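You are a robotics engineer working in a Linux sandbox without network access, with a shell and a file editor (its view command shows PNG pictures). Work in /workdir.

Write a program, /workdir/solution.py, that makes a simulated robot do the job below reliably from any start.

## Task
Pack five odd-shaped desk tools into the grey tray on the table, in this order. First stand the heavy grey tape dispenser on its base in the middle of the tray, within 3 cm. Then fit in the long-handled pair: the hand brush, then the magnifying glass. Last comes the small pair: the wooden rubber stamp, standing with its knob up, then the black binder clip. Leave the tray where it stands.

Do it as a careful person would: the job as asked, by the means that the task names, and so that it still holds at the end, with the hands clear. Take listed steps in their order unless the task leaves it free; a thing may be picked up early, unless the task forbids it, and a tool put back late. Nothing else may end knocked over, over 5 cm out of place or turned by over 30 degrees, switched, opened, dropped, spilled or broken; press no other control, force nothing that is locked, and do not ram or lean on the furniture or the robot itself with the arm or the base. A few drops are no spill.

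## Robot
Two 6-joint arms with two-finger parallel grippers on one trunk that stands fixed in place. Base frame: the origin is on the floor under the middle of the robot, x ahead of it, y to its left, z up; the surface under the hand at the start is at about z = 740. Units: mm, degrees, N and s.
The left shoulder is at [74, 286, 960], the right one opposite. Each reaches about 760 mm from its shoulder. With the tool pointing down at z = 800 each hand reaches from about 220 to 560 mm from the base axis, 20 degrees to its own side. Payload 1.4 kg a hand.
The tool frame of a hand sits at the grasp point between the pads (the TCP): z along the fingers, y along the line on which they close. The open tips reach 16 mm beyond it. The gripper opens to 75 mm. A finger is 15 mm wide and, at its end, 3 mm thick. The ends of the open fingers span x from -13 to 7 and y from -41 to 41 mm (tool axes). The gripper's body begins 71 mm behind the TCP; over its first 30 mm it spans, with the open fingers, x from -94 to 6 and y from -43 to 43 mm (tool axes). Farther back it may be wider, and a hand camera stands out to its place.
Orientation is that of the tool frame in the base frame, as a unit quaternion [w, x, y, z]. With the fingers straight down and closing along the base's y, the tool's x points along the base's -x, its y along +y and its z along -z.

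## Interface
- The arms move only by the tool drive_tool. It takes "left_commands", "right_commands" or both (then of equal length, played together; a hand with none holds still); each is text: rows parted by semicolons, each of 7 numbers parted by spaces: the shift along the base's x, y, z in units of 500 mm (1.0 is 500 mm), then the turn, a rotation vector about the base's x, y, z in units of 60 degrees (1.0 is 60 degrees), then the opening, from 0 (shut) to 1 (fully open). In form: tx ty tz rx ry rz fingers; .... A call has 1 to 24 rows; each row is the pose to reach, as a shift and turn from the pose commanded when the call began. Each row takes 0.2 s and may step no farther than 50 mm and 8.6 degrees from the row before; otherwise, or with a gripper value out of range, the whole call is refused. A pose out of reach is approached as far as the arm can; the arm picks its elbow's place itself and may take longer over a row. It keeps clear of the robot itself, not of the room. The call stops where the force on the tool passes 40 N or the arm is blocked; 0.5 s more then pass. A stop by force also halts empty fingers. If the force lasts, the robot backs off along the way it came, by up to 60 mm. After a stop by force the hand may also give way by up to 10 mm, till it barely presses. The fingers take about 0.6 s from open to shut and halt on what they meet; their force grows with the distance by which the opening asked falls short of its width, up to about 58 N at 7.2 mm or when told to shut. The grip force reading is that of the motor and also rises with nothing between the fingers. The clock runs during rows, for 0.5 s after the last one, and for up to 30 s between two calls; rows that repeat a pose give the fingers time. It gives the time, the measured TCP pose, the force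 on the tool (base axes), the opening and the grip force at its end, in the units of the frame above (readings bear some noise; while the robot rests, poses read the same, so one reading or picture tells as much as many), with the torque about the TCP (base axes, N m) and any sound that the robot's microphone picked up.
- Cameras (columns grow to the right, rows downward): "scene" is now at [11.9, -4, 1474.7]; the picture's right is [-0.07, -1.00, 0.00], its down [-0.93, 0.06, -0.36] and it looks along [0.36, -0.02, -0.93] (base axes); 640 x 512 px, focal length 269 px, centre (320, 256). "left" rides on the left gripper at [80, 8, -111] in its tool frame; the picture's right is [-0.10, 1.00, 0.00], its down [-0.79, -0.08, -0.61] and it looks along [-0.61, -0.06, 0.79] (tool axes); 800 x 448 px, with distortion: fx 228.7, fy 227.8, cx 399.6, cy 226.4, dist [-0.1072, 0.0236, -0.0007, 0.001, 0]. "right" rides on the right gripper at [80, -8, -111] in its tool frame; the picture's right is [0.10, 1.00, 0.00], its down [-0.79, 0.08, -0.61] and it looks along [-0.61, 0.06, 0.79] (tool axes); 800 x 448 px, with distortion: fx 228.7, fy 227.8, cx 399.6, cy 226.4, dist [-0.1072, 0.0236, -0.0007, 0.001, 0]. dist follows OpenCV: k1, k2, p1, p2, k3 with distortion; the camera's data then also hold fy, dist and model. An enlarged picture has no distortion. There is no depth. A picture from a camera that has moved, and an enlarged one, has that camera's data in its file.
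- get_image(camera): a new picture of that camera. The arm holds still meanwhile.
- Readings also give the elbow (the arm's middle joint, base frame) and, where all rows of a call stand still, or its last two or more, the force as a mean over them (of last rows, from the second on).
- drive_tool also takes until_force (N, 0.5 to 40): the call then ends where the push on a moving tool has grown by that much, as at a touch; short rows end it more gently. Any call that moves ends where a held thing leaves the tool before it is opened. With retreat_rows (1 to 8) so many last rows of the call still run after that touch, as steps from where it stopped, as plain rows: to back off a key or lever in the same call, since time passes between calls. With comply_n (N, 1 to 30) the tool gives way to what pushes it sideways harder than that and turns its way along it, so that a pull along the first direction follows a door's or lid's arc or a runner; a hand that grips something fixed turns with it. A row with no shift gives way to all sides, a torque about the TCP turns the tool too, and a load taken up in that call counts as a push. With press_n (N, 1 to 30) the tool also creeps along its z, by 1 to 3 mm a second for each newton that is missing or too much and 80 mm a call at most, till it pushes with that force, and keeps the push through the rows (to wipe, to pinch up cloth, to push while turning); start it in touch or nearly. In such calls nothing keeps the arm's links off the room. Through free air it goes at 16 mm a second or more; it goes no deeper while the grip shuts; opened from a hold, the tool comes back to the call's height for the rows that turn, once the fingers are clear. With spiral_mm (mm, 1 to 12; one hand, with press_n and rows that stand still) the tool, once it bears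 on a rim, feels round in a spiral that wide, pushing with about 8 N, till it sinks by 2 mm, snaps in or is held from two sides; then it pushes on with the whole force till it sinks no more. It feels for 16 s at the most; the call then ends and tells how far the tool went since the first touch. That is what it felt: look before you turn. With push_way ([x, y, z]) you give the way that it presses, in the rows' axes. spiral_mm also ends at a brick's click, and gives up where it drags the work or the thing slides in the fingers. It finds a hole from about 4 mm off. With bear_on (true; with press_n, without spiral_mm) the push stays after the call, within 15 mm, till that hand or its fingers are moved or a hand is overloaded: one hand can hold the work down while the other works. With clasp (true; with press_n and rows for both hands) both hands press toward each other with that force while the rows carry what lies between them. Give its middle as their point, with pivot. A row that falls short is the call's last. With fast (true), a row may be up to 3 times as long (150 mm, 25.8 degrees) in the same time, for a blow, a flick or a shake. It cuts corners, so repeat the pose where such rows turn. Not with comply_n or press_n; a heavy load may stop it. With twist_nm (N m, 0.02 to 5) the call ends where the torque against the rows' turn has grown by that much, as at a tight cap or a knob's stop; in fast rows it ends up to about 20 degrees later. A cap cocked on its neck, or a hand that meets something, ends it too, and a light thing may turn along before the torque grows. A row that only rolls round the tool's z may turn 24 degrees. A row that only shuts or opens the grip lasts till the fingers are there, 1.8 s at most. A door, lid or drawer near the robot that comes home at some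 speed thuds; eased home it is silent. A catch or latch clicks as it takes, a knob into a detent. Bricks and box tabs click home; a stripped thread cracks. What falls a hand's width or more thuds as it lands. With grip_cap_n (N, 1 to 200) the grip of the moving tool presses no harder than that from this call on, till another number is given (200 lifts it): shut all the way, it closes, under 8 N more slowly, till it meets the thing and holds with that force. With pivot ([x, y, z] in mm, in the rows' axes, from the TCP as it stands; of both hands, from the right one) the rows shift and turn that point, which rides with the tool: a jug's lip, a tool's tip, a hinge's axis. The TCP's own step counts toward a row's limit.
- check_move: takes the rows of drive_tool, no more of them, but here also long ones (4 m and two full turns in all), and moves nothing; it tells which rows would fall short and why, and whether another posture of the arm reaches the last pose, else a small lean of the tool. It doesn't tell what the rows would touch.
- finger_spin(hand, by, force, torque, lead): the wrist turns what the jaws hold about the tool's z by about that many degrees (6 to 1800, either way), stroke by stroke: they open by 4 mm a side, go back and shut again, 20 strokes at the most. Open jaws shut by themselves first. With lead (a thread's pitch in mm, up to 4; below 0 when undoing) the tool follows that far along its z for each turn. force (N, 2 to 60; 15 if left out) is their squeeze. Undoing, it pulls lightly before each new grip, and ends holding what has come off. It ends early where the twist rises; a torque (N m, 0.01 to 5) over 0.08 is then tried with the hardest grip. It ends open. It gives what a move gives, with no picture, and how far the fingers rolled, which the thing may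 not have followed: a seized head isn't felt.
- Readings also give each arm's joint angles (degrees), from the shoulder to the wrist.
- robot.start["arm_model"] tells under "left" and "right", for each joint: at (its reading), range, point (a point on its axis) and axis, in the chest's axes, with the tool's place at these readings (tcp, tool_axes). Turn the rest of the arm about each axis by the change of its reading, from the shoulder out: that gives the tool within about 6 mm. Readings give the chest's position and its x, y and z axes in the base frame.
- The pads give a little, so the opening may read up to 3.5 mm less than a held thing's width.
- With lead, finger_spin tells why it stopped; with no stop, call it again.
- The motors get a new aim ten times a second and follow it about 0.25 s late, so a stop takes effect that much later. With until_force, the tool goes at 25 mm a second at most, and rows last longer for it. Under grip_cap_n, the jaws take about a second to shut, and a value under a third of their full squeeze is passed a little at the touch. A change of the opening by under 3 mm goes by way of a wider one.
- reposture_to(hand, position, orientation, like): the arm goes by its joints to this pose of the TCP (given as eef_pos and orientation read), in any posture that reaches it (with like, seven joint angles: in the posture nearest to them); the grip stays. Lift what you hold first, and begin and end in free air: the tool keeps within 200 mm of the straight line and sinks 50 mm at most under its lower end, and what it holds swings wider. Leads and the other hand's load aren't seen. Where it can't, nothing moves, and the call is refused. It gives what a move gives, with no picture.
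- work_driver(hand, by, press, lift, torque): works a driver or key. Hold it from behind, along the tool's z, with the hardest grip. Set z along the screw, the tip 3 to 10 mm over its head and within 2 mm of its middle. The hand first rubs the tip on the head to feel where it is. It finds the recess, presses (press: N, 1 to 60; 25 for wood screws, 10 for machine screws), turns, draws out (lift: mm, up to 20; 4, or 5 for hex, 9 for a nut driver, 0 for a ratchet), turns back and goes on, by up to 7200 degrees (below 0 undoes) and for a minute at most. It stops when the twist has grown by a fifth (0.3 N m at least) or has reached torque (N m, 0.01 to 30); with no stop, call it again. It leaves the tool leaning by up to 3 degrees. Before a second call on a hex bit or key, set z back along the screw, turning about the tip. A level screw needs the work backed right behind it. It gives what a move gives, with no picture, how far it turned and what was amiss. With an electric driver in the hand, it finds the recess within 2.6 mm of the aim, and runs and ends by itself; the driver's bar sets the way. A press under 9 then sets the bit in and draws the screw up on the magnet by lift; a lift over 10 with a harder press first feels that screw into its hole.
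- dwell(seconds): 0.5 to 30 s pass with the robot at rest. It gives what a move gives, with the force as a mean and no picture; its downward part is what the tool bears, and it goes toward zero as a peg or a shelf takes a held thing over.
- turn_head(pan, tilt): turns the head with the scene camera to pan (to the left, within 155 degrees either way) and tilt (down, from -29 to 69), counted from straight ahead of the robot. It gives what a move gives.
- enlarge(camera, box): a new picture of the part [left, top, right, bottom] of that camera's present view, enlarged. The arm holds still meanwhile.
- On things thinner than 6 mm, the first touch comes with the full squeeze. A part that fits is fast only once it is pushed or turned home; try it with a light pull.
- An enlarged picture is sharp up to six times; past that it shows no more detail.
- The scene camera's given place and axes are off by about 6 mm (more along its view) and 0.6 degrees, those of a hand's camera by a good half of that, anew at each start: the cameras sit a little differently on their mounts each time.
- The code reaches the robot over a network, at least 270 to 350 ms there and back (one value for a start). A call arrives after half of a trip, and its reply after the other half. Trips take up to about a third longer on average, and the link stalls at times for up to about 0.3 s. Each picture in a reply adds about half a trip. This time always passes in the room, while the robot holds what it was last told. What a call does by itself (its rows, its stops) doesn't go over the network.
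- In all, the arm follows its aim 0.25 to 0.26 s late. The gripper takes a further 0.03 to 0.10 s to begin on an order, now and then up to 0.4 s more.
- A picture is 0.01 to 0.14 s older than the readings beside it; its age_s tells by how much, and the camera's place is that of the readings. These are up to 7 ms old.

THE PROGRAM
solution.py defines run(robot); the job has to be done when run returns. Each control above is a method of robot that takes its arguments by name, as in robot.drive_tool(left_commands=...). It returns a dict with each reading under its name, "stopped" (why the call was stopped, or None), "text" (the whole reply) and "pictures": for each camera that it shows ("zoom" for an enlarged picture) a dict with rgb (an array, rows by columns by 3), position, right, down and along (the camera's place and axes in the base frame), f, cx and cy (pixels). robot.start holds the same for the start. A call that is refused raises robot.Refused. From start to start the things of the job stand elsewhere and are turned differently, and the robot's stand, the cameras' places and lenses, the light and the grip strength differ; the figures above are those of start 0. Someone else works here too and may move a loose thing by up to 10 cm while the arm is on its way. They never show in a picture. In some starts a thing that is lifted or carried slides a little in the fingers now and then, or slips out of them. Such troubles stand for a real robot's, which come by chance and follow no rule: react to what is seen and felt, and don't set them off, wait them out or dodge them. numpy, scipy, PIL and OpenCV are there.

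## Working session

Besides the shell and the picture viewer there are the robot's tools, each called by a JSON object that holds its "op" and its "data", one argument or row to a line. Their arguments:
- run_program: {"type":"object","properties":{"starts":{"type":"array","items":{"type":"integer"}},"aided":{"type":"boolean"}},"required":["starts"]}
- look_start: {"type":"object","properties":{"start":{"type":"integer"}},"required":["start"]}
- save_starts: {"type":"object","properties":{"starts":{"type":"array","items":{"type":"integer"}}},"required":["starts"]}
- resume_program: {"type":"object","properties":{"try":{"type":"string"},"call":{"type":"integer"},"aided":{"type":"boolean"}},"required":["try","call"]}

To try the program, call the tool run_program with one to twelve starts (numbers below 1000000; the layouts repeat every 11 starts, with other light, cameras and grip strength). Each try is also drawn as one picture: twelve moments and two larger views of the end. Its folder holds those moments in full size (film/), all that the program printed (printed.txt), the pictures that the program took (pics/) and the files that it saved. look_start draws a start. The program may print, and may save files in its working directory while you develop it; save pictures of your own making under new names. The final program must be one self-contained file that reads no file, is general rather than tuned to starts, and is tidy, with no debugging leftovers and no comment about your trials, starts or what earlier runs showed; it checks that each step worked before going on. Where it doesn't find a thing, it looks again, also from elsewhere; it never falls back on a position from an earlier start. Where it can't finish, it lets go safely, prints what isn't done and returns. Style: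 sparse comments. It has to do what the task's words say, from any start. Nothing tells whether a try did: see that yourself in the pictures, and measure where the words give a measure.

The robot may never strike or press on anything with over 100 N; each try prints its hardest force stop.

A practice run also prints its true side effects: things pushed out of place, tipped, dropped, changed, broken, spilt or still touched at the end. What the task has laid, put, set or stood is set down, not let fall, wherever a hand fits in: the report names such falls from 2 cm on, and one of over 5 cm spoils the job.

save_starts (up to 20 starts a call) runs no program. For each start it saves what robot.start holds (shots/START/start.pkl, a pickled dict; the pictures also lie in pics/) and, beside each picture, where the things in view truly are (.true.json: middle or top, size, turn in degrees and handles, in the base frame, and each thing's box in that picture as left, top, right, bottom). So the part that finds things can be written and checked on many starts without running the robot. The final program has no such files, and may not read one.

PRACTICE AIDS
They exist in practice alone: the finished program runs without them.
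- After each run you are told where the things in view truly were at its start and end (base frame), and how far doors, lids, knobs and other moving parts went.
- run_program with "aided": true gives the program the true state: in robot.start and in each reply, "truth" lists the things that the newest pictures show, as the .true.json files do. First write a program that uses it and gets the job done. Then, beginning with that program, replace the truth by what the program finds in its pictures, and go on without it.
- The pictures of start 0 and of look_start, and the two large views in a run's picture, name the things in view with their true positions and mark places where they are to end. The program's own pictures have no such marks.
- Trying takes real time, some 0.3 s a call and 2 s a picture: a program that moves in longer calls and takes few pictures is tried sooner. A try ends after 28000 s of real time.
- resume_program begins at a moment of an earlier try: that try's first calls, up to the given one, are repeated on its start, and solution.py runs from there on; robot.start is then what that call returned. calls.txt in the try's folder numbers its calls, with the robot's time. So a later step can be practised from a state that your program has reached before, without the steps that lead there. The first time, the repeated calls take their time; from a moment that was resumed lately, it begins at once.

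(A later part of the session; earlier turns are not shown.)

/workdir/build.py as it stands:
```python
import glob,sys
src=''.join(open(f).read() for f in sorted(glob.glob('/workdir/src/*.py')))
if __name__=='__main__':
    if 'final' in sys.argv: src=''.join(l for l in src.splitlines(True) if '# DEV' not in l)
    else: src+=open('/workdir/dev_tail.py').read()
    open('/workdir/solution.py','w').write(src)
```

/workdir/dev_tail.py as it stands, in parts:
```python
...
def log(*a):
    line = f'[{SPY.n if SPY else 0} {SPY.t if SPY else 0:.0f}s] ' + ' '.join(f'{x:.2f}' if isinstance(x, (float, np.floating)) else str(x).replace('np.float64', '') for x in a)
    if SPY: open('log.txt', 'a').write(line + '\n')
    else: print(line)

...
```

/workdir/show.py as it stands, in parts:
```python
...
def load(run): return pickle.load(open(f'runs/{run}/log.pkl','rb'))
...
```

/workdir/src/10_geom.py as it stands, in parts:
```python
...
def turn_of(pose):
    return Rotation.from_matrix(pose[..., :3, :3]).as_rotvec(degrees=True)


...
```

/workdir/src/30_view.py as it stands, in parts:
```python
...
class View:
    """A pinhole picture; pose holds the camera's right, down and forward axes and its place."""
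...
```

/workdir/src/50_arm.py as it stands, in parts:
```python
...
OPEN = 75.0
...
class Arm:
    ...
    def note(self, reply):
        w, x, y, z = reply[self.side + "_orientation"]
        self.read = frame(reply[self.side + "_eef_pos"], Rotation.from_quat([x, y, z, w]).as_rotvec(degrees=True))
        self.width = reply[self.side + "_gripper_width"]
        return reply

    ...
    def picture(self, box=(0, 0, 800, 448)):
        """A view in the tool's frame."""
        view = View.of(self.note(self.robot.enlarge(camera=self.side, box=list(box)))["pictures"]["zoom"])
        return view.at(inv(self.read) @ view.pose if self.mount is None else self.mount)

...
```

```bash
cd /workdir && cat src/50_arm.py src/60_world.py
```

```text
# ---------------------------------------------------------------- the arms

OPEN = 75.0
DOWN = frame(turn=(0, 180, 0))


class Trouble(Exception):
    """A step didn't work; the hand has to clear away and the table be looked at again."""


class Chain:
    """An arm's kinematics, for stacks of poses."""

    def __init__(self, model, chest):
        live = [j for j, axis in enumerate(model["axis"]) if np.any(axis)]
        self.axes = unit(np.array(model["axis"], float)[live] @ chest[:3, :3].T)
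        self.points = apply(chest, np.array(model["point"])[live])
        self.at = np.array(model["at"])[live]
        self.low, self.high = np.array(model["range"], float)[live].T
        self.low[2] = 24  # the elbow stays bent
        tool = frame(model["tcp"])
        tool[:3, :3] = np.transpose(model["tool_axes"])
        self.tool = chest @ tool

    def forward(self, angles):
        motion, axes, points = np.tile(np.eye(4), (len(angles), 1, 1)), [], []
        for axis, point, turn in zip(self.axes, self.points, (angles - self.at).T):
            axes.append(motion[:, :3, :3] @ axis)
            points.append(motion[:, :3, :3] @ point + motion[:, :3, 3])
            motion = motion @ about(point, turn=turn[:, None] * axis)
        poses, axes, points = motion @ self.tool, np.stack(axes, 1), np.stack(points, 1)
        return poses, np.concatenate([np.radians(np.cross(axes, poses[:, None, :3, 3] - points)), 3 * axes], 2)

    def slack(self, poses):
        """Degrees left to the nearest joint limit at each pose; negative where it is out of reach."""
        angles = np.tile([0.0, 30, 90, 60, 90, 0], (len(poses), 1))
        for _ in range(12):
            now, jacobian = self.forward(angles)
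            miss = np.c_[poses[:, :3, 3] - now[:, :3, 3], 3 * turn_of(poses[:, :3, :3] @ np.swapaxes(now[:, :3, :3], 1, 2))]
            step = np.linalg.solve(jacobian @ np.swapaxes(jacobian, 1, 2) + 0.05 * np.eye(6), jacobian @ miss[..., None])[..., 0]
            step /= np.maximum(np.abs(step).max(1, keepdims=True) / 35, 1)
            angles = np.clip(angles + step, self.low - 1, self.high + 1)
        miss = np.linalg.norm(miss, axis=1)
        return np.where(miss < 2, np.minimum(angles - self.low, self.high - angles).min(1), -1 - miss)


class Arm:
    """One hand. pose is where the pictures say it is; read is where its motors say it is."""

    def __init__(self, robot, side):
        self.robot, self.side = robot, side
        start = robot.start
        chest = frame(start["chest position"])
        chest[:3, :3] = np.transpose(start["chest axes"])
        self.chain = Chain(start["arm_model"][side], chest)
        self.park = frame(self.chain.points[0] * (1, 1, 0) + (140, 220 if side == "left" else -220, TABLE + 220)) @ DOWN
        self.shift, self.turn = np.zeros(3), np.zeros(3)
        self.opening, self.mount = OPEN, None
        self.note(start)

    def note(self, reply):
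        w, x, y, z = reply[self.side + "_orientation"]
        self.read = frame(reply[self.side + "_eef_pos"], Rotation.from_quat([x, y, z, w]).as_rotvec(degrees=True))
        self.width = reply[self.side + "_gripper_width"]
        return reply

    def bearing(self, poses):
        return heading(poses[..., :3, 3] - self.chain.points[0])

    def offset(self, poses, sign):
        """Poses with the hand's error added or taken off; its tilt swings round with the arm."""
        swing = frame(turn=np.multiply.outer(self.bearing(poses), UP))[..., :3, :3]
        return about(poses[..., :3, 3], sign * self.shift, sign * swing @ self.turn) @ poses

    @property
    def pose(self):
        return self.offset(self.read, 1)

    def locate(self, pose):
        self.shift = pose[:3, 3] - self.read[:3, 3]
        self.turn = apply(frame(turn=-self.bearing(self.read) * UP), turn_of(pose @ inv(self.read)))

    def slack(self, poses):
        return self.chain.slack(self.offset(poses, -1))

    def parts(self, pose=None):
        pose, jaw = self.pose if pose is None else pose, frame((0, self.width / 2, 0))
        return [Body(FINGER, pose @ jaw), Body(FINGER, pose @ np.diag([1, -1, 1, 1]) @ jaw), Body(PALM, pose)]

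    def picture(self, box=(0, 0, 800, 448)):
        """A view in the tool's frame."""
        view = View.of(self.note(self.robot.enlarge(camera=self.side, box=list(box)))["pictures"]["zoom"])
        return view.at(inv(self.read) @ view.pose if self.mount is None else self.mount)

    def calibrate(self):
        """Find how the camera sits on the hand from where it sees the fingers."""
        self.mount = None
        view = self.picture((200, 112, 600, 336))
        *fingers, palm = self.parts(np.eye(4))
        state, share = align([view], fingers, view.eye, np.array([3.2, 2.2, 2.2, 0.2, 0.2, 0.2]), [palm])
        self.mount = inv(about(view.eye, state[:3], state[3:])) @ view.pose
        log("mount", self.side, state, share)  # DEV
        return share

    def way(self, start, goal, pace=40.0):
        """Poses from start to goal, turning the wrist through the middle of its range."""
        yaws = [self.bearing(p) + wrap(heading(p[:3, 1]) - 90 - self.bearing(p)) for p in (start, goal)]
        tilts = [frame(turn=-yaw * UP) @ frame(turn=turn_of(p)) for yaw, p in zip(yaws, (start, goal))]
        shift, tilt = goal[:3, 3] - start[:3, 3], turn_of(tilts[1] @ inv(tilts[0]))
        angle = abs(yaws[1] - yaws[0]) + np.linalg.norm(tilt)
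        count = int(max(np.linalg.norm(shift) / pace, angle / min(pace / 4, 8))) + 1
        share = np.arange(1, count + 1)[:, None] / count
        return frame(start[:3, 3] + share * shift, (yaws[0] + share * (yaws[1] - yaws[0])) * UP) @ frame(turn=share * tilt) @ tilts[0]

    def play(self, poses):
        """Run through poses. Rows count from the last command, so whatever the arm trails by is made up."""
        for first in range(0, len(poses), 20):
            before = self.read if first == 0 else poses[first - 1]
            part = poses[first:first + 20]
            rows = np.c_[(part[:, :3, 3] - before[:3, 3]) / 500, turn_of(part @ inv(before)) / 60,
                         np.full(len(part), self.opening / OPEN)]
            text = "; ".join(" ".join(f"{value:.5f}" for value in row) for row in rows)
            reply = self.note(self.robot.drive_tool(**{self.side + "_commands": text}))
            if reply["stopped"]:
                raise Trouble(f"the {self.side} hand was {reply['stopped']}")

    def move(self, *goals, pace=40.0):
        ends = [self.read] + [self.offset(goal, -1) for goal in goals]
        self.play(np.concatenate([self.way(a, b, pace) for a, b in zip(ends, ends[1:])]))

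    def miss(self, goal):
        return np.linalg.norm(goal[:3, 3] - self.pose[:3, 3]) + 0.7 * np.linalg.norm(turn_of(goal @ inv(self.pose)))

    def reach(self, goal, within=2.5, tries=5, pace=20.0):
        """Move, then work off the joints' friction and sag. Tells whether the hand got there."""
        for _ in range(tries):
            if self.miss(goal) < within:
                break
            self.move(goal, pace=pace)
        return self.miss(goal) < within

    def jaws(self, opening):
        self.opening = float(np.clip(opening, 0, OPEN))
        self.play(np.array([self.read] * 3))


# ---------------------------------------------------------------- what is where

FLOOR = 4.0  # of the tray, over the table
INSIDE = np.array([166.0, 121.0])


class World:
    """Where the tray and the tools are, in a frame in which the tray stands level on the table."""

    def __init__(self, robot):
        self.robot = robot
        self.tools = make_tools()
        self.tray = self.crate = self.head = None
        self.fix = np.eye(4)

    def bodies(self, without=None):
        return [self.tray] + [tool.body for tool in self.tools if tool.body and tool is not without]

    def margin(self, points):
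        """How far points are inside the tray's walls."""
        return (INSIDE - np.abs(apply(inv(self.tray.pose), points)[..., :2])).min(-1)

    def ground(self, points):
        return TABLE + FLOOR * (self.margin(points) > -4)

    def turn_head(self, pan, tilt):
        self.robot.turn_head(pan=pan, tilt=tilt)
        self.head = View.of(self.robot.get_image(camera="scene")["pictures"]["scene"])

    def picture(self, points, least=53):
        """An enlarged scene view that holds these points."""
        pixels = self.head.at(self.head.pose @ self.fix).project(points)[0]
        low, high = pixels.min(0), pixels.max(0)
        half = np.array([1, 0.8]) * min(max(least, *(high - low) / (2, 1.6)), 160)
        centre = np.clip((low + high) / 2, half, self.head.size - half)
        reply = self.robot.enlarge(camera="scene", box=[int(round(v)) for v in (*(centre - half), *(centre + half))])
        view = View.of(reply["pictures"]["zoom"])
        return view.at(view.pose @ self.fix)

    def overview(self):
        (near, right), (far, left) = AREA
        return [self.picture(np.array([(near, side, TABLE), (far, 0, TABLE + 165), (near, 0, TABLE)]))
                for side in (left, right)]

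    def find_tray(self):
        """Find the tray, and from its size and slant the scene camera's error; then the clear box."""
        views = self.overview()
        loose = np.array([5, 5, 6, 0.5, 0.5, 2])
        for span in (12, 180):
            found = [settle(views, body, sigma=loose) for body in candidates(views, TRAY, np.eye(4), np.arange(-span, span + 1, 3))]
            share, tray = max(((support(views, [body])[0], body) for body in found), key=lambda f: f[0])
            if share > 0.25:
                break
        log("tray", share)  # DEV
        if share < 0.22:
            return None
        self.tray = Body(TRAY, frame((*tray.pose[:2, 3], TABLE), heading(tray.pose[:3, 0]) * UP))
        motion = self.tray.pose @ inv(tray.pose)
        self.fix = self.fix @ inv(views[0].pose) @ motion @ views[0].pose
        views = [view.at(motion @ view.pose) for view in views]
        found = [settle(views, body) for body in candidates(views, CRATE_LINES, np.eye(4), np.arange(0, 180, 3), AREA + (120, 0))]
        share, crate = max(((support(views, [body])[0], body) for body in found), key=lambda f: f[0])
        self.crate = Body(CRATE, crate.pose) if share > 0.17 else None
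        log("crate", share, crate.pose[:3, 3], heading(crate.pose[:3, 0]))  # DEV
        return views

    def ranked(self, views, bodies, others):
        """The bodies fitted to the views, each with its merit, the best first."""
        fitted = [settle(views, body, others) for body in bodies]
        merits = [support(views, [body], others, 2 * body.shape.radius)[0] + 0.3 * tint(views, body, others) for body in fitted]
        return sorted(zip(merits, fitted), key=lambda f: -f[0])

    def search(self, tool, views, rests, area):
        found = [body for rest in rests for body in candidates(views, tool.shape, rest, tool.yaws, area, 8)]
        found = [body.moved(frame((self.ground(body.middle) - TABLE) * UP)) for body in found]
        solid = self.bodies(tool)[1:]
        return [body for body in found if not any(other.holds(body.middle) for other in solid)]

    def find(self, tool, views, closer=True):
        """Look for a tool where it was, then everywhere, then lying in other ways."""
        known, others, best = tool.body, self.bodies(tool), (0, None)
        stages = [(tool.rests[:1], AREA), (tool.rests[1:], AREA)]
        if known:
            stages.insert(0, (tool.rests[:1], known.pose[:2, 3] + np.array([[-120], [120]])))
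        for rests, area in stages:
            found = self.ranked(views, self.search(tool, views, rests, area) + [known] * bool(known), others)
            if known and found[0][0] > tool.sure - 0.12 and found[0][1].distance(known) < 6:
                best = found[0][0] + 0.12, found[0][1]
                break
            rivals = [body for merit, body in found if merit > max(found[0][0] - 0.12, 0.45 * tool.sure)]
            for _ in range(3 if closer else 0):
                if rivals:
                    here = [body for body in rivals if np.linalg.norm(body.middle - rivals[0].middle) < 60]
                    rivals = [body for body in rivals if body not in here]
                    zoom = self.picture(np.vstack([apply(body.pose, body.shape.corners) for body in here]))
                    best = max(best, self.ranked([zoom], here, others)[0], key=lambda f: f[0])
            if found and not closer:
                best = max(best, found[0], key=lambda f: f[0])
            if best[0] > tool.sure:
                break
        tool.body = best[1] if best[0] > 0.75 * tool.sure else None
        if not (known and tool.body and tool.body.distance(known) < 15):
            tool.set_down = False
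        log("find", tool.name, best[0], check(self, tool))  # DEV

    def survey(self, views=None):
        views = views or self.overview()
        for tool in self.tools:
            self.find(tool, views)

    def observe(self, arm, rough, target=None, held=None):
        """Take a picture from the hand; from it, correct the hand's pose and the places of things near it.
        held is a body in the tool's frame; it is returned as it now sits."""
        view = arm.picture()
        parts = arm.parts(np.eye(4))
        if held:
            pivot = np.zeros(3)
            state, share = align([view], [held], pivot, np.array([4, 1.5, 4, 3, 7, 3]), parts)
            held = held.moved(about(pivot, state[:3], state[3:]))
            parts.append(held)
            log("held", state, share)  # DEV
        pose = arm.pose
        view, parts, pivot = view.at(pose @ view.pose), [part.moved(pose) for part in parts], pose[:3, 3]
        tools = [tool for tool in self.tools if tool.body]
        sigma = np.array([7, 7, 5, 1.8, 1.8, 1.8]) * rough
        state, share = align([view], self.bodies(), pivot, sigma, parts)
        own = [np.zeros(6)] + [np.array([1, 1, 0.1, 0.1, 0.1, 1]) * (3 if tool is target else 1.5) for tool in tools]
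        state, bodies = refine([view], self.bodies(), pivot, sigma, parts, (2.5, 1.6, 1.2), state, own)
        motion = inv(about(pivot, state[:3], state[3:]))
        view, parts = view.at(motion @ view.pose), [part.moved(motion) for part in parts]
        share = support([view], bodies, parts)[0]
        marks = {}
        for tool, body in zip(tools, bodies[1:]):
            marks[tool] = support([view], [body], parts + [b for b in bodies if b is not body])
        log("observe", arm.side, state, share, {t.name[:5]: (round(m[0], 2), round(m[1])) for t, m in marks.items()})  # DEV
        sketch(view, bodies + parts)  # DEV
        if share < 0.2:
            raise Trouble(f"the {arm.side} hand's camera doesn't show what was expected")
        arm.locate(motion @ pose)
        for tool, body in zip(tools, bodies[1:]):
            share, length = marks[tool]
            if share > 0.22:
                tool.body = body
            elif tool is target:
                raise Trouble(f"the {tool.name} isn't where it was")
        return held
```

```bash
cd /workdir && cat src/70_plan.py src/80_job.py
```

```text
# ---------------------------------------------------------------- planning

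HOVER = 100.0
HEIGHTS = np.array([0, 14, 32, 54, 77, HOVER])
JAW_POINTS = np.vstack([sieved(FINGER.cloud, 8), FINGER.edge[FINGER.edge[:, 2] > -20][::2]])
PALM_POINTS = sieved(np.vstack([PALM.cloud, HAND_CAMERA.cloud]), 15)
PALM_POINTS = PALM_POINTS[PALM_POINTS[:, 2] > -170]
Plan = namedtuple("Plan", "cost pose opening tilt")


class Room:
    """Distance from the things on the table, on a grid."""

    ORIGIN, CELL, SIZE, FAR = np.array([100.0, -700.0, TABLE]), np.array([2.0, 2.0, 4.0]), (380, 700, 50), 28

    def __init__(self, world, without=None):
        self.world = world
        solid = np.zeros(self.SIZE, bool)
        for body in world.bodies(without):
            points = body.shape.cloud
            solid[self.cells(apply(body.pose, points[points[:, 2] > 5]))] = True
        solid = np.logical_or.accumulate(solid[..., ::-1], 2)[..., ::-1].copy()
        if world.crate:
            solid[self.cells(apply(world.crate.pose, CRATE.cloud))] = True
        flat = np.array([np.minimum(2 * cv2.distanceTransform(np.uint8(~layer), cv2.DIST_L2, 5), self.FAR) ** 2
                         for layer in np.moveaxis(solid, 2, 0)], np.uint16)
        near = flat.copy()
        for k in range(1, self.FAR // 4):
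            np.minimum(near[k:], flat[:-k] + (4 * k) ** 2, out=near[k:])
            np.minimum(near[:-k], flat[k:] + (4 * k) ** 2, out=near[:-k])
        self.squares = np.moveaxis(near, 0, 2)

    def cells(self, points):
        index = np.clip((points - self.ORIGIN) / self.CELL, 0, np.subtract(self.SIZE, 1)).astype(int)
        return index[..., 0], index[..., 1], index[..., 2]

    def gap(self, poses, points):
        stack = poses.reshape(-1, 4, 4)
        least = [self.squares[self.cells(apply(stack[i:i + 200], points))].min(1) for i in range(0, len(stack), 200)]
        return np.sqrt(np.concatenate(least).astype(float)).reshape(poses.shape[:-2])

    def hand_gap(self, poses, openings):
        jaw = frame(np.multiply.outer(openings, (0, 0.5, 0)))
        return np.minimum.reduce([self.gap(poses @ side @ jaw, JAW_POINTS) for side in (np.eye(4), np.diag([1, -1, 1, 1]))]
                                 + [self.gap(poses, PALM_POINTS)])

    def height(self, poses, openings):
        """Of the hand's lowest corner over the table or the tray's floor."""
        jaw = frame(np.multiply.outer(openings, (0, 0.5, 0)))
        parts = [apply(poses @ side @ jaw, FINGER.corners) for side in (np.eye(4), np.diag([1, -1, 1, 1]))]
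        corners = np.concatenate(parts + [apply(poses, HAND_CAMERA.corners) - 8 * UP], -2)
        return corners[..., 2].min(-1) - self.world.ground(poses[..., :3, 3])


def raised(poses, height, tilt=0.0):
    """The poses on the way in from above; with tilt, the way slopes sideways to pass under something."""
    axis = unit(np.cross(poses[..., :3, 1], UP)) * tilt
    return about(poses[..., :3, 3], height * frame(turn=axis)[..., :3, 2], axis * min(height / 30, 1)) @ poses


def rate(arm, room, poses, widths, costs, tilts=(0,), count=300):
    """For tool poses at which to take or leave something: a plan for each that is in reach and has room."""
    lean = slant(-poses[:, :3, 2])
    wrist = np.abs(wrap(heading(poses[:, :3, 1]) - 90 - arm.bearing(poses)))
    costs = costs + (lean / 22) ** 2
    index = np.flatnonzero((lean < 56) & (np.abs(poses[:, 2, 1]) < 0.42) & (wrist < 130) & (widths < OPEN - 8))
    index = index[np.argsort(costs[index])[:12 * count]]
    plans = {}
    for tilt in tilts if len(index) else ():
        slack = np.minimum(arm.slack(poses[index]), arm.slack(raised(poses[index], HOVER, tilt)) + 2)
        price = costs[index] + 5 * np.exp(-np.maximum(slack, 0) / 5) + abs(tilt) / 12
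        order = np.argsort(np.where(slack > 2, price, np.inf))[:min(count, (slack > 2).sum())]
        chosen, price = index[order], price[order]
        for spare, risk in ((9, 0), (6, 0.7), (4, 2)) if len(order) else ():
            openings = np.minimum(widths[chosen] + 2 * spare, OPEN)
            lift = np.maximum(1 - room.height(poses[chosen], openings), 0)
            ends = frame(lift[:, None] * UP) @ poses[chosen]
            gap = room.hand_gap(np.array([raised(ends, h, tilt) for h in HEIGHTS]), openings).min(0)
            total = price + risk + (lift / 2.5) ** 2 + 9 * np.exp(-gap / 4)
            for k in np.flatnonzero((gap > 0) & (lift < 6)):
                if chosen[k] not in plans or total[k] < plans[chosen[k]].cost:
                    plans[chosen[k]] = Plan(total[k], ends[k], openings[k], tilt)
    return plans


def slots(world, room, tool):
    """Poses in the tray for a tool, and their costs."""
    if tool is world.tools[0]:
        # A little off the middle, to leave the brush a lane on its own side.
        brush = world.tools[1].body
        side = np.sign(apply(inv(world.tray.pose), brush.middle)[1]) if brush else 1
        places = [(x, -side * y) for x, y in ((6, 15), (0, 15), (6, 8))]
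        local = frame([(*place, FLOOR) for place in places for _ in "ab"], [(0, 0, 90), (0, 0, -90)] * len(places))
        poses = world.tray.pose @ local
        return poses, np.repeat([0, 0.5, 3], 2) + 12 * np.exp(-room.gap(poses, tool.points) / 4)
    outline = sieved(tool.shape.cloud * (1, 1, 0), 6) + 2 * UP
    grid = np.stack(np.meshgrid(np.arange(-150, 151, 3), np.arange(-108, 109, 3), [FLOOR]), -1).reshape(-1, 3)
    patch = np.floor(grid[:, :2] / 45 + 0.5) @ (1, 100)
    hull = outline[ConvexHull(outline[:, :2]).vertices]
    poses, costs = [], []
    for yaw in range(0, 360, 5 if tool.shape.radius > 90 else 15):
        flat = apply(frame(turn=yaw * UP), hull)[:, :2]
        gap = np.minimum(INSIDE - (grid[:, :2] + flat.max(0)), INSIDE + (grid[:, :2] + flat.min(0))).min(1)
        keep = np.flatnonzero(gap > 1)
        if len(keep):
            tried = world.tray.pose @ frame(grid[keep], yaw * UP)
            gap = np.minimum(gap[keep], room.gap(tried, outline))
            for label in np.unique(patch[keep]):
                best = np.argmax(np.where(patch[keep] == label, gap, -1))
                if gap[best] > 1:
                    poses.append(tried[best])
                    costs.append(12 * np.exp(-gap[best] / 6))
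    poses, costs = np.array(poses).reshape(-1, 4, 4), np.array(costs)
    if len(poses):
        middles = apply(poses, tool.shape.middle[None])[:, 0]
        costs += 2.0 * np.any([body.hides(world.head.eye, middles - 4 * UP) for body in world.bodies(tool)], 0)
    order = np.argsort(costs)[:150]
    return poses[order], costs[order]


def plan_transfer(arms, room, tool, places, place_costs):
    """The arm, the grasp and the place that cost least together."""
    best = None
    for arm in arms:
        grasps = rate(arm, room, tool.body.pose @ tool.grips, tool.widths, tool.costs, (0, -8, 8, -15, 15), 80)
        grips = sorted(grasps, key=lambda g: grasps[g].cost)[:40]
        if not grips or not len(places):
            continue
        holds = inv(tool.body.pose) @ np.array([grasps[g].pose for g in grips])
        costs = np.add.outer(place_costs, [grasps[g].cost for g in grips]).ravel()
        ends = rate(arm, room, (places[:, None] @ holds).reshape(-1, 4, 4), np.tile(tool.widths[grips], len(places)), costs)
        if ends:
            k = min(ends, key=lambda k: ends[k].cost)
            if not best or ends[k].cost < best[0]:
                grip = grips[k % len(grips)]
                best = ends[k].cost, arm, grasps[grip], tool.widths[grip], places[k // len(grips)], ends[k]
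    return best


def route(arm, room, goal, held=None):
    """Poses to pass on the way to goal: straight if there is room, else higher up or nearer the robot."""
    start, options = arm.pose, []
    for back, up in ((0, 0), (0, 30), (40, 30), (0, 70), (60, 70)):
        stops = [frame((-back, 0, up)) @ pose for pose in (start, goal)] * bool(up) + [goal]
        path = np.concatenate([arm.way(a, b, 15) for a, b in zip([start] + stops, stops)])
        gap = room.hand_gap(path, np.full(len(path), arm.opening if held is None else arm.width))
        if held:
            gap = np.minimum(gap, room.gap(path @ held.pose, sieved(held.shape.cloud, 8)))
        options.append((min(gap.min() - min(gap[0], gap[-1], 16), 0) - 3 * (arm.slack(path).min() < 0) - (up + back) / 60, stops))
        if options[-1][0] > -1.5:
            break
    return max(options, key=lambda option: option[0])[1]


# ---------------------------------------------------------------- the job

class Job:
    def __init__(self, robot):
        self.robot = robot
        self.world = World(robot)
        self.arms = [Arm(robot, side) for side in ("left", "right")]

    def prepare(self):
        for arm in self.arms:
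            arm.move(arm.park)
        for pan, tilt in ((0, 60), (8, 52), (-8, 66)):
            self.world.turn_head(pan, tilt)
            views = self.world.find_tray()
            if views:
                break
        else:
            return False
        self.world.survey(views)
        for arm in self.arms:
            arm.calibrate()
            try:
                self.world.observe(arm, 1.6)
            except Trouble as trouble:
                print(trouble)
        return True

    def packed(self, tool):
        """Whether it has been set down in the tray and still lies as it should."""
        if not (tool.body and tool.set_down):
            return False
        pose = inv(self.world.tray.pose) @ tool.body.pose
        if tool is self.world.tools[0] and np.linalg.norm(pose[:2, 3]) > 26:
            return False
        inside = self.world.margin(apply(tool.body.pose, tool.points)).min() > -6
        return inside and (slant(pose[:3, 2]) < 10 or not tool.upright)

    def pick(self, arm, room, tool, grasp, width):
        hold = inv(tool.body.pose) @ grasp.pose

        def above(height):
            return raised(tool.body.pose @ hold, height, grasp.tilt)

        arm.opening = grasp.opening
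        arm.move(*route(arm, Room(self.world), above(HOVER)))
        self.world.observe(arm, 1.0, tool)
        clear = max(tool.body.middle[2] * 2 - TABLE - grasp.pose[2, 3] + 28, 34)
        arm.move(above(clear + 15), pace=30)
        arm.reach(above(clear), 3)
        self.world.observe(arm, 0.4, tool)
        arm.reach(above(clear), 3)
        if clear > 45:
            arm.move(above(30), pace=12)
        arm.reach(above(12), 2.2, pace=10)
        arm.reach(above(0), 1.8, 4, pace=8)
        log("at grasp", (inv(above(0)) @ arm.pose)[:3, 3], turn_of(inv(above(0)) @ arm.pose))  # DEV
        if arm.miss(above(0)) > 7:
            raise Trouble(f"the fingers don't get down round the {tool.name}")
        held = tool.body.moved(inv(arm.pose))
        held = held.moved(frame((0, -apply(held.pose, hold[:3, 3])[1], 0)))
        arm.jaws(0)
        log("grip", arm.width, width)  # DEV
        if not width - 8 < arm.width < width + 6:
            arm.jaws(grasp.opening)
            raise Trouble(f"the fingers didn't close on the {tool.name} as they should")
        path = [above(height) for height in (30, HOVER)]
        tool.body = None
        arm.move(*path, pace=15)
        arm.reach(path[-1], 8, 3)
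        return held

    def place(self, arm, room, tool, held, slot, end):
        def above(height):
            return frame(height * UP) @ slot @ inv(held.pose)

        width = arm.width
        arm.move(*route(arm, room, above(HOVER), held), pace=25)
        arm.reach(above(HOVER), 8, 2)
        held = self.world.observe(arm, 1.0, held=held)
        arm.reach(above(85), 3.5)
        arm.move(above(45), pace=12)
        arm.reach(above(24), 3, pace=10)
        held = self.world.observe(arm, 0.4, held=held)
        if arm.width < width - 8:
            raise Trouble(f"the {tool.name} has slipped out")
        arm.reach(above(12), 2.2, pace=10)
        stalls = 0
        for _ in range(16):
            before = arm.pose
            goal = frame((before[2, 3] - 5 - above(0)[2, 3]) * UP) @ above(0)
            arm.move(goal if stalls == 0 else frame(-5 * UP) @ before)
            height = apply(arm.pose @ held.pose, tool.points)[:, 2].min() - slot[2, 3]
            stalls = stalls + 1 if before[2, 3] - arm.pose[2, 3] < 1.8 else 0
            log("down", height, before[2, 3] - arm.pose[2, 3])  # DEV
            if (stalls >= 2 and height < 5) or stalls >= 5 or height < -12:
                break
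        body = held.moved(arm.pose)
        arm.jaws(max(end.opening, arm.width + 8))
        tool.body = Body(tool.shape, frame((*body.pose[:2, 3], slot[2, 3]), heading(body.pose[:3, 0]) * UP))
        tool.set_down = True
        arm.move(raised(arm.pose, HOVER), pace=12)

    def transfer(self, tool):
        room = Room(self.world, tool)
        plan = plan_transfer(self.arms, room, tool, *slots(self.world, room, tool))
        if not plan:
            raise Trouble(f"there is no way to take the {tool.name} and fit it in")
        cost, arm, grasp, width, slot, end = plan
        log("plan", tool.name, arm.side, cost, describe(grasp), describe(end), (inv(self.world.tray.pose) @ slot)[:3, 3], heading(slot[:3, 0]))  # DEV
        held = self.pick(arm, room, tool, grasp, width)
        self.place(arm, room, tool, held, slot, end)

    def clear_away(self):
        for arm in self.arms:
            if arm.miss(arm.park) > 30:
                if arm.opening == 0:
                    arm.jaws(arm.width + 14)
                rise = TABLE + 140 - arm.pose[2, 3]
                if rise > 10:
                    arm.move(raised(arm.pose, rise), pace=15)
                arm.move(*route(arm, Room(self.world), arm.park))

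    def run(self):
        if not self.prepare():
            print("Not done: the tray wasn't found.")
            return
        for _ in range(8):
            left = [tool for tool in self.world.tools if not self.packed(tool)]
            if not left:
                return
            try:
                if not left[0].body:
                    raise Trouble(f"the {left[0].name} wasn't found")
                self.transfer(left[0])
            except Trouble as trouble:
                print(trouble)
            self.clear_away()
            self.world.survey()
        print("Not done:", ", ".join(tool.name for tool in self.world.tools if not self.packed(tool)))


def run(robot):
    robot = Spy(robot)  # DEV
    Job(robot).run()
    robot.finish()  # DEV
```

View /workdir/start0/pics/000_scene.png

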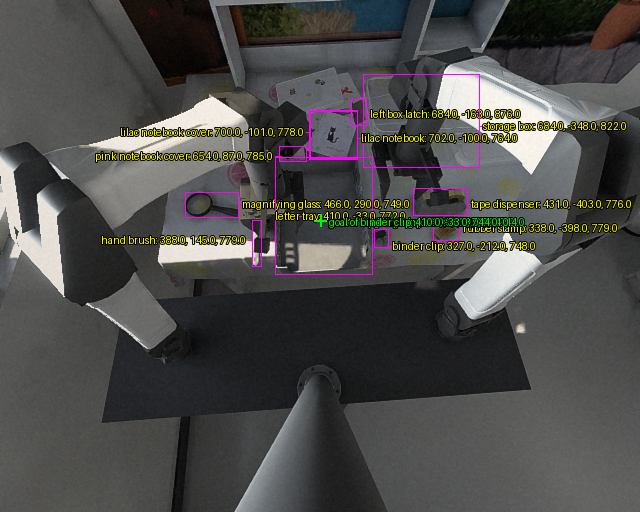

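```bash
cd /workdir && cat core.py show.py t10.py truth.py; ls runs; ls runs/006*/ | head -30
```

```text
import build,time,pickle,sys,glob
exec(compile(build.src+open('/workdir/dev_tail.py').read(),'all','exec'))
from show import *
cv2.setNumThreads(1)
def truepose(t): return frame([*t['centre'][:2],t['foot_top_z'][0]],[0,0,t['yaw']+(90 if t['name']=='letter tray' else 0)])
def draw(view,bodies,others=(),s=1):
    im=cv2.resize(bright(view.rgb),None,fx=s,fy=s,interpolation=cv2.INTER_CUBIC)
    for o in outlines([view],bodies,others):
        for (u,v),k in zip((o.pixel+.5)*s-.5,o.support()): cv2.circle(im,(int(u*16),int(v*16)),14,(int(255*(1-min(1,k*1.6))),int(255*min(1,k*1.6)),0),-1,cv2.LINE_AA,4)
    return im
import cv2,numpy as np,pickle
def load(run): return pickle.load(open(f'runs/{run}/log.pkl','rb'))
def grid(ims,cols,name='v/a.png',size=None,rgb=True):
    if size: ims=[cv2.resize(i,size,interpolation=cv2.INTER_AREA) for i in ims]
    h=max(i.shape[0] for i in ims); w=max(i.shape[1] for i in ims)
    ims=[np.pad(i if i.ndim==3 else np.dstack([i]*3),((0,h-i.shape[0]),(0,w-i.shape[1]),(0,0))) for i in ims]
    while len(ims)%cols: ims.append(np.zeros_like(ims[0]))
    g=np.vstack([np.hstack(ims[i:i+cols]) for i in range(0,len(ims),cols)])
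    cv2.imwrite(name,g[...,::-1] if rgb else g)
def bright(im,p=99.0):
    g=np.percentile(im,p); return (np.clip(im/g,0,1)**0.8*255).astype(np.uint8)
def project(p,X):
    d=np.asarray(X,float)-p['position']; z=d@p['along']
    return np.stack([p['cx']+p['f']*(d@p['right'])/z,p['cy']+p.get('fy',p['f'])*(d@p['down'])/z],-1)
def rect(p,o,ax,ay,xr,yr,s=4,step=10,gridon=True):
    xs=np.arange(xr[0],xr[1],1/s); ys=np.arange(yr[1],yr[0],-1/s)
    X=np.array(o,float)+xs[None,:,None]*np.array(ax,float)+ys[:,None,None]*np.array(ay,float)
    uv=project(p,X).astype(np.float32)
    im=bright(cv2.remap(p['rgb'],uv[...,0]-.5,uv[...,1]-.5,cv2.INTER_CUBIC)).copy()
    if gridon:
      for x in range(int(np.ceil(xr[0]/step))*step,xr[1],step):
        for y in range(int(np.ceil(yr[0]/step))*step,yr[1],step):
            u,v=int(round((x-xr[0])*s)),int(round((yr[1]-y)*s))
            cv2.circle(im,(u,v),2 if x%50==0 and y%50==0 else 1,(255,0,0) if x and y else (0,0,255),-1)
        if x%20==0: cv2.putText(im,str(x),(int((x-xr[0])*s)-10,12),0,.4,(255,0,255),1)
      for y in range(int(np.ceil(yr[0]/step))*step,yr[1],step):
        if y%20==0: cv2.putText(im,str(y),(0,int((yr[1]-y)*s)+4),0,.4,(255,0,255),1)
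    return im
def T(l): return {t['name']:t for t in l['truth'] if 'centre' in t}
from core import *
from truth import truth
class R: start=pickle.load(open('shots/0/start.pkl','rb'))
arms=[Arm(R,s) for s in ('left','right')]
for n in map(int,sys.argv[1:]):
    tr=truth(n); w=World(R); w.tray=Body(TRAY,truepose(tr['letter tray'])); w.head=View.of(R.start['pictures']['scene'])
    c=np.array(tr['letter tray']['centre']); w.crate=Body(CRATE,frame((c[0]+274,c[1]-315,740),(0,0,90)))
    for t in w.tools: t.body=Body(t.shape,truepose(tr[t.name]))
    print('--',n)
    for t in w.tools:
        t0=time.time(); room=Room(w,t); t1=time.time(); S=slots(w,room,t); t2=time.time(); plan=plan_transfer(arms,room,t,*S); t3=time.time()
        if not plan: print(t.name,'NO PLAN',len(S[0])); continue
        cost,arm,grasp,width,slot,end=plan
        print(f'{t.name[:5]} {arm.side[0]} {t1-t0:.1f} {t2-t1:.1f} {t3-t2:.1f}',describe(grasp),describe(end),(inv(w.tray.pose)@slot)[:2,3],round(heading(slot[:3,0])))
        t.body=Body(t.shape,slot)
import json,pickle,glob
def truth(n):
    out={}
    for c in ('scene','left','right'):
        for t in json.load(open(f'shots/{n}/pics/000_{c}.true.json'))['things']:
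            k=t['name']+('_top' if 'top' in t else '')
            out.setdefault(k,t)
    return out
if __name__=='__main__':
  for n in range(20):
    s=pickle.load(open(f'shots/{n}/start.pkl','rb'))
    print('---',n,s['left_eef_pos'],s['right_eef_pos'],s['chest position'],s['head pan, tilt'],s['scene']['position'] if 'scene' in s else s['pictures']['scene']['position'])
    for k,t in truth(n).items():
        if 'size' in t: print('  ',k,t.get('centre',t.get('top')),t['size'],t['yaw'],t.get('tilt'),t.get('handles',''))
002_start0
003_start7
004_start22
004_start23
004_start24
004_start25
004_start26
004_start27
004_start28
004_start29
004_start30
004_start31
004_start32
005_start3
006_start33
006_start35
runs/006_start33/:
calls.txt
film
film.png
log.pkl
pics
printed.txt
solution.py

runs/006_start35/:
calls.txt
film
film.png
log.pkl
pics
printed.txt
solution.py
```

```bash
cd /workdir && python - <<'E'
import re
p='src/70_plan.py'; s=open(p).read()
s=s.replace("np.minimum(2 * cv2.distanceTransform(np.uint8(~layer), cv2.DIST_L2, 5), self.FAR) ** 2","(2 * np.minimum(cv2.distanceTransform(np.uint8(~layer), cv2.DIST_L2, 5), self.FAR / 2)) ** 2")
open(p,'w').write(s)
E
python build.py && python -c "import ast;ast.parse(open('solution.py').read())"
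```

```text
(no output)
```

{"op": "run_program", "data": {
  "starts": [0],
  "aided": true
}}

```text
start 0: the program crashed; ended at 34 s after 12 calls; force stops 0; side effects: none; picture: runs/007_start0/film.png
truly, at the start (base frame, mm): tape dispenser middle [431.0, -403.0, 776.0], turned -90.0 degrees; letter tray top [410.0, -33.0, 744.0], turned -90.0 degrees; hand brush middle [388.0, 145.0, 779.0], turned 0.0 degrees; magnifying glass middle [466.0, 290.0, 749.0], turned 71.0 degrees; rubber stamp middle [338.0, -398.0, 779.0], turned -66.0 degrees; binder clip middle [327.0, -212.0, 748.0], turned 108.0 degrees; letter tray middle [410.0, -33.0, 772.0], turned -90.0 degrees; left box latch middle [684.0, -163.0, 876.0], turned to 120.0 degrees (shut 0.0, open 120.0); storage box middle [684.0, -348.0, 822.0], turned -90.0 degrees; lilac notebook cover middle [700.0, -101.0, 778.0], turned to -0.0 degrees (shut 0.0, open 185.0); pink notebook cover middle [654.0, 87.0, 785.0], turned to -0.0 degrees (shut 0.0, open 185.0); pink notebook middle [654.0, 89.0, 771.0], turned 4.0 degrees; lilac notebook middle [702.0, -100.0, 764.0], turned -111.0 degrees
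truly, at the end (base frame, mm): tape dispenser middle [431.0, -403.0, 776.0], turned -90.0 degrees; letter tray top [410.0, -33.0, 744.0], turned -90.0 degrees; hand brush middle [388.0, 145.0, 779.0], turned 0.0 degrees; magnifying glass middle [466.0, 290.0, 749.0], turned 71.0 degrees; rubber stamp middle [338.0, -398.0, 779.0], turned -66.0 degrees; binder clip middle [327.0, -212.0, 748.0], turned 108.0 degrees
truly, parts that move: left box latch turns from 0 (shut) to 120 (open) degrees: 120 at the start, 120 to 120 on the way, 120 at the end; lilac notebook cover turns from 0 (shut) to 185 (open) degrees: -0 at the start, -0 to -0 on the way, -0 at the end; pink notebook cover turns from 0 (shut) to 185 (open) degrees: -0 at the start, -0 to -0 on the way, -0 at the end
Traceback (most recent call last):
  File "solution.py", line 1272, in run
    Job(robot).run()
    ~~~~~~~~~~~~~~^^
  File "solution.py", line 1252, in run
    if not self.prepare():
           ~~~~~~~~~~~~^^
  File "solution.py", line 1149, in prepare
    arm.calibrate()
    ~~~~~~~~~~~~~^^
  File "solution.py", line 778, in calibrate
    view = self.picture((200, 112, 600, 336))
  File "solution.py", line 772, in picture
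    view = View.of(self.note(self.robot.enlarge(camera=self.side, box=list(box)))["pictures"]["zoom"])
                   ~~~~~~~~~^^^^^^^^^^^^^^^^^^^^^^^^^^^^^^^^^^^^^^^^^^^^^^^^^^^^^
  File "solution.py", line 742, in note
    w, x, y, z = reply[self.side + "_orientation"]
                 ~~~~~^^^^^^^^^^^^^^^^^^^^^^^^^^^^
KeyError: 'left_orientation'
```

```bash
cd /workdir && cat runs/007_start0/log.txt; cat runs/007_start0/calls.txt; python - <<'E'
import pickle
L=pickle.load(open('runs/006_start33/log.pkl','rb'))
for l in L[:12]: print({k:(type(v).__name__) for k,v in l.items()}.keys())
E
cat dev_base.py
```

```text
[6 8s] tray 0.33
[6 8s] crate 0.22 [ 690.4 -343.7  739.6] 90.41
[7 8s] find tape dispenser 0.78 [  21.4 -370.9   -0.1] yaw -90 tilt 0 | true [  21. -370.   36.] yaw -90 tilt 0
[8 8s] find hand brush 0.49 [-23.2 177.   -0. ] yaw -0 tilt 0 | true [-22. 178.  39.] yaw 0 tilt 0
[9 8s] find magnifying glass 0.87 [ 54.7 320.7   0.3] yaw 71 tilt 1 | true [ 56. 323.   9.] yaw 71 tilt 0
[10 8s] find rubber stamp 0.82 [ -72. -366.   -0.] yaw 114 tilt 0 | true [ -72. -365.   39.] yaw -66 tilt 0
[11 8s] find binder clip 0.77 [ -82.5 -179.7   -0. ] yaw 108 tilt 0 | true [ -83. -179.    8.] yaw 108 tilt 0
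1 3.3 s drive_tool
2 6.0 s drive_tool
3 7.5 s turn_head
4 8.0 s get_image
5 8.5 s enlarge
6 9.1 s enlarge
7 18.0 s enlarge
8 24.6 s enlarge
9 29.4 s enlarge
10 31.1 s enlarge
11 33.4 s enlarge
12 34.0 s enlarge
dict_keys(['cam', 'tag', 'box', 'pic', 'truth', 'state'])
dict_keys(['cam', 'tag', 'box', 'pic', 'truth', 'state'])
dict_keys(['cam', 'tag', 'box', 'pic', 'truth', 'state'])
dict_keys(['cam', 'tag', 'box', 'pic', 'truth', 'state'])
dict_keys(['cam', 'tag', 'box', 'pic', 'truth', 'state'])
dict_keys(['cam', 'tag', 'box', 'pic', 'truth', 'state'])
dict_keys(['cam', 'tag', 'box', 'pic', 'truth', 'state'])
dict_keys(['cam', 'tag', 'box', 'pic', 'truth', 'state'])
dict_keys(['cam', 'tag', 'box', 'pic', 'truth', 'state'])
dict_keys(['cam', 'tag', 'box', 'pic', 'truth', 'state'])
dict_keys(['cam', 'tag', 'box', 'pic', 'truth', 'state'])
dict_keys(['cam', 'tag', 'box', 'pic', 'truth', 'state'])
import numpy as np, pickle, time
from scipy.spatial.transform import Rotation as Rot

def down(yaw, lean=0, roll=0):
    return Rot.from_euler('ZYX', [yaw, -lean, roll], degrees=True).as_matrix() @ np.diag([-1., 1, -1])

def quat(q):
    return Rot.from_quat([q[1], q[2], q[3], q[0]]).as_matrix()

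class Bot:
    def __init__(s, robot):
        s.r = robot; s.last = robot.start; s.grip = dict(left=1., right=1.); s.log = []
        s.truth = {}
        s.note(robot.start)
    def note(s, r):
        if 'left_eef_pos' in r: s.last = r
        for t in r.get('truth', []):
            if 'centre' in t: s.truth[t['name']] = t
        return r
    def pose(s, h):
        return np.array(s.last[h+'_eef_pos']), quat(s.last[h+'_orientation'])
    def go(s, h, p=None, R=None, g=None, step=45, hold=0, **kw):
        p0, R0 = s.pose(h)
        d = np.zeros(3) if p is None else np.array(p)-p0
        rv = np.zeros(3) if R is None else np.degrees(Rot.from_matrix(R@R0.T).as_rotvec())
        if g is not None: s.grip[h] = g
        n = int(max(1, np.ceil(np.linalg.norm(d)/step), np.ceil(np.linalg.norm(rv)/8.3)))
        rows = '; '.join(' '.join(f'{v:.5f}' for v in [*(d*min(i+1,n)/n/500), *(rv*min(i+1,n)/n/60), s.grip[h]]) for i in range(n+hold))
        return s.note(s.r.drive_tool(**{h+'_commands': rows}, **kw))
    def pic(s, cam, box=None, tag=''):
        r = s.r.get_image(camera=cam) if box is None else s.r.enlarge(camera=cam, box=[int(round(b)) for b in box])
        s.note(r)
        p = r['pictures'][cam if box is None else 'zoom']
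        s.log.append(dict(cam=cam, tag=tag, box=box, pic=p, truth=r.get('truth'), state={k: v for k, v in s.last.items() if k not in ('pictures', 'truth')}))
        return p
    def save(s):
        pickle.dump(s.log, open('log.pkl', 'wb'))

def proj(p, X):
    d = np.array(X)-p['position']
    z = d@p['along']
    return p['cx']+p['f']*(d@p['right'])/z, p['cy']+p['f']*(d@p['down'])/z
```

```bash
cd /workdir && python - <<'E'
p='src/50_arm.py'; s=open(p).read()
s=s.replace("""        self.opening, self.mount = OPEN, None
        self.note(start)
""","""        self.opening = OPEN
        self.note(start)
        self.mount = self.drawn_mount = inv(self.read) @ View.of(start["pictures"][side]).pose
""")
s=s.replace("""        view = View.of(self.note(self.robot.enlarge(camera=self.side, box=list(box)))["pictures"]["zoom"])
        return view.at(inv(self.read) @ view.pose if self.mount is None else self.mount)
""","""        view = View.of(self.robot.enlarge(camera=self.side, box=list(box))["pictures"]["zoom"])
        log("creep", (inv(self.read) @ view.pose @ inv(self.drawn_mount))[:3, 3], turn_of(inv(self.read) @ view.pose @ inv(self.drawn_mount)))  # DEV
        self.read = view.pose @ inv(self.drawn_mount)
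        return view.at(self.mount)
""")
s=s.replace("""        self.mount = None
        view = self.picture((200, 112, 600, 336))
""","""        view = self.picture((200, 112, 600, 336)).at(self.drawn_mount)
""")
open(p,'w').write(s)
E
python build.py
```

```text
(no output)
```

{"op": "run_program", "data": {
  "starts": [0],
  "aided": true
}}

```text
start 0: the program ran to its end; ended at 431 s after 236 calls; force stops 0; side effects: none; picture: runs/008_start0/film.png
truly, at the start (base frame, mm): tape dispenser middle [431.0, -403.0, 776.0], turned -90.0 degrees; letter tray top [410.0, -33.0, 744.0], turned -90.0 degrees; hand brush middle [388.0, 145.0, 779.0], turned 0.0 degrees; magnifying glass middle [466.0, 290.0, 749.0], turned 71.0 degrees; rubber stamp middle [338.0, -398.0, 779.0], turned -66.0 degrees; binder clip middle [327.0, -212.0, 748.0], turned 108.0 degrees; letter tray middle [410.0, -33.0, 772.0], turned -90.0 degrees; left box latch middle [684.0, -163.0, 876.0], turned to 120.0 degrees (shut 0.0, open 120.0); storage box middle [684.0, -348.0, 822.0], turned -90.0 degrees; lilac notebook cover middle [700.0, -101.0, 778.0], turned to -0.0 degrees (shut 0.0, open 185.0); pink notebook cover middle [654.0, 87.0, 785.0], turned to -0.0 degrees (shut 0.0, open 185.0); pink notebook middle [654.0, 89.0, 771.0], turned 4.0 degrees; lilac notebook middle [702.0, -100.0, 764.0], turned -111.0 degrees
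truly, at the end (base frame, mm): tape dispenser middle [416.0, -47.0, 780.0], turned 90.0 degrees; letter tray top [410.0, -33.0, 744.0], turned -90.0 degrees; hand brush middle [399.0, 51.0, 783.0], turned -3.0 degrees; magnifying glass middle [302.0, -52.0, 753.0], turned -65.0 degrees; rubber stamp middle [342.0, -13.0, 783.0], turned -58.0 degrees; binder clip middle [496.0, -54.0, 752.0], turned 45.0 degrees
truly, parts that move: left box latch turns from 0 (shut) to 120 (open) degrees: 120 at the start, 120 to 120 on the way, 120 at the end; lilac notebook cover turns from 0 (shut) to 185 (open) degrees: -0 at the start, -0 to -0 on the way, -0 at the end; pink notebook cover turns from 0 (shut) to 185 (open) degrees: -0 at the start, -0 to -0 on the way, -0 at the end; right box latch turns from 0 (shut) to 120 (open) degrees: 120 at the start, 120 to 120 on the way, 120 at the end; four-sticker case lid turns from 0 (shut) to 175 (open) degrees: -0 at the start, -0 to -0 on the way, -0 at the end; flowered notebook cover turns from 0 (shut) to 185 (open) degrees: -0 at the start, -0 to -0 on the way, -0 at the end; three-sticker case catch turns from 0 (shut) to 80 (open) degrees: -0 at the start, -0 to -0 on the way, -0 at the end
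the left hand was stopped in row 1 (left hand): the held thing left the tool; the commanded pose is now the measured one
```

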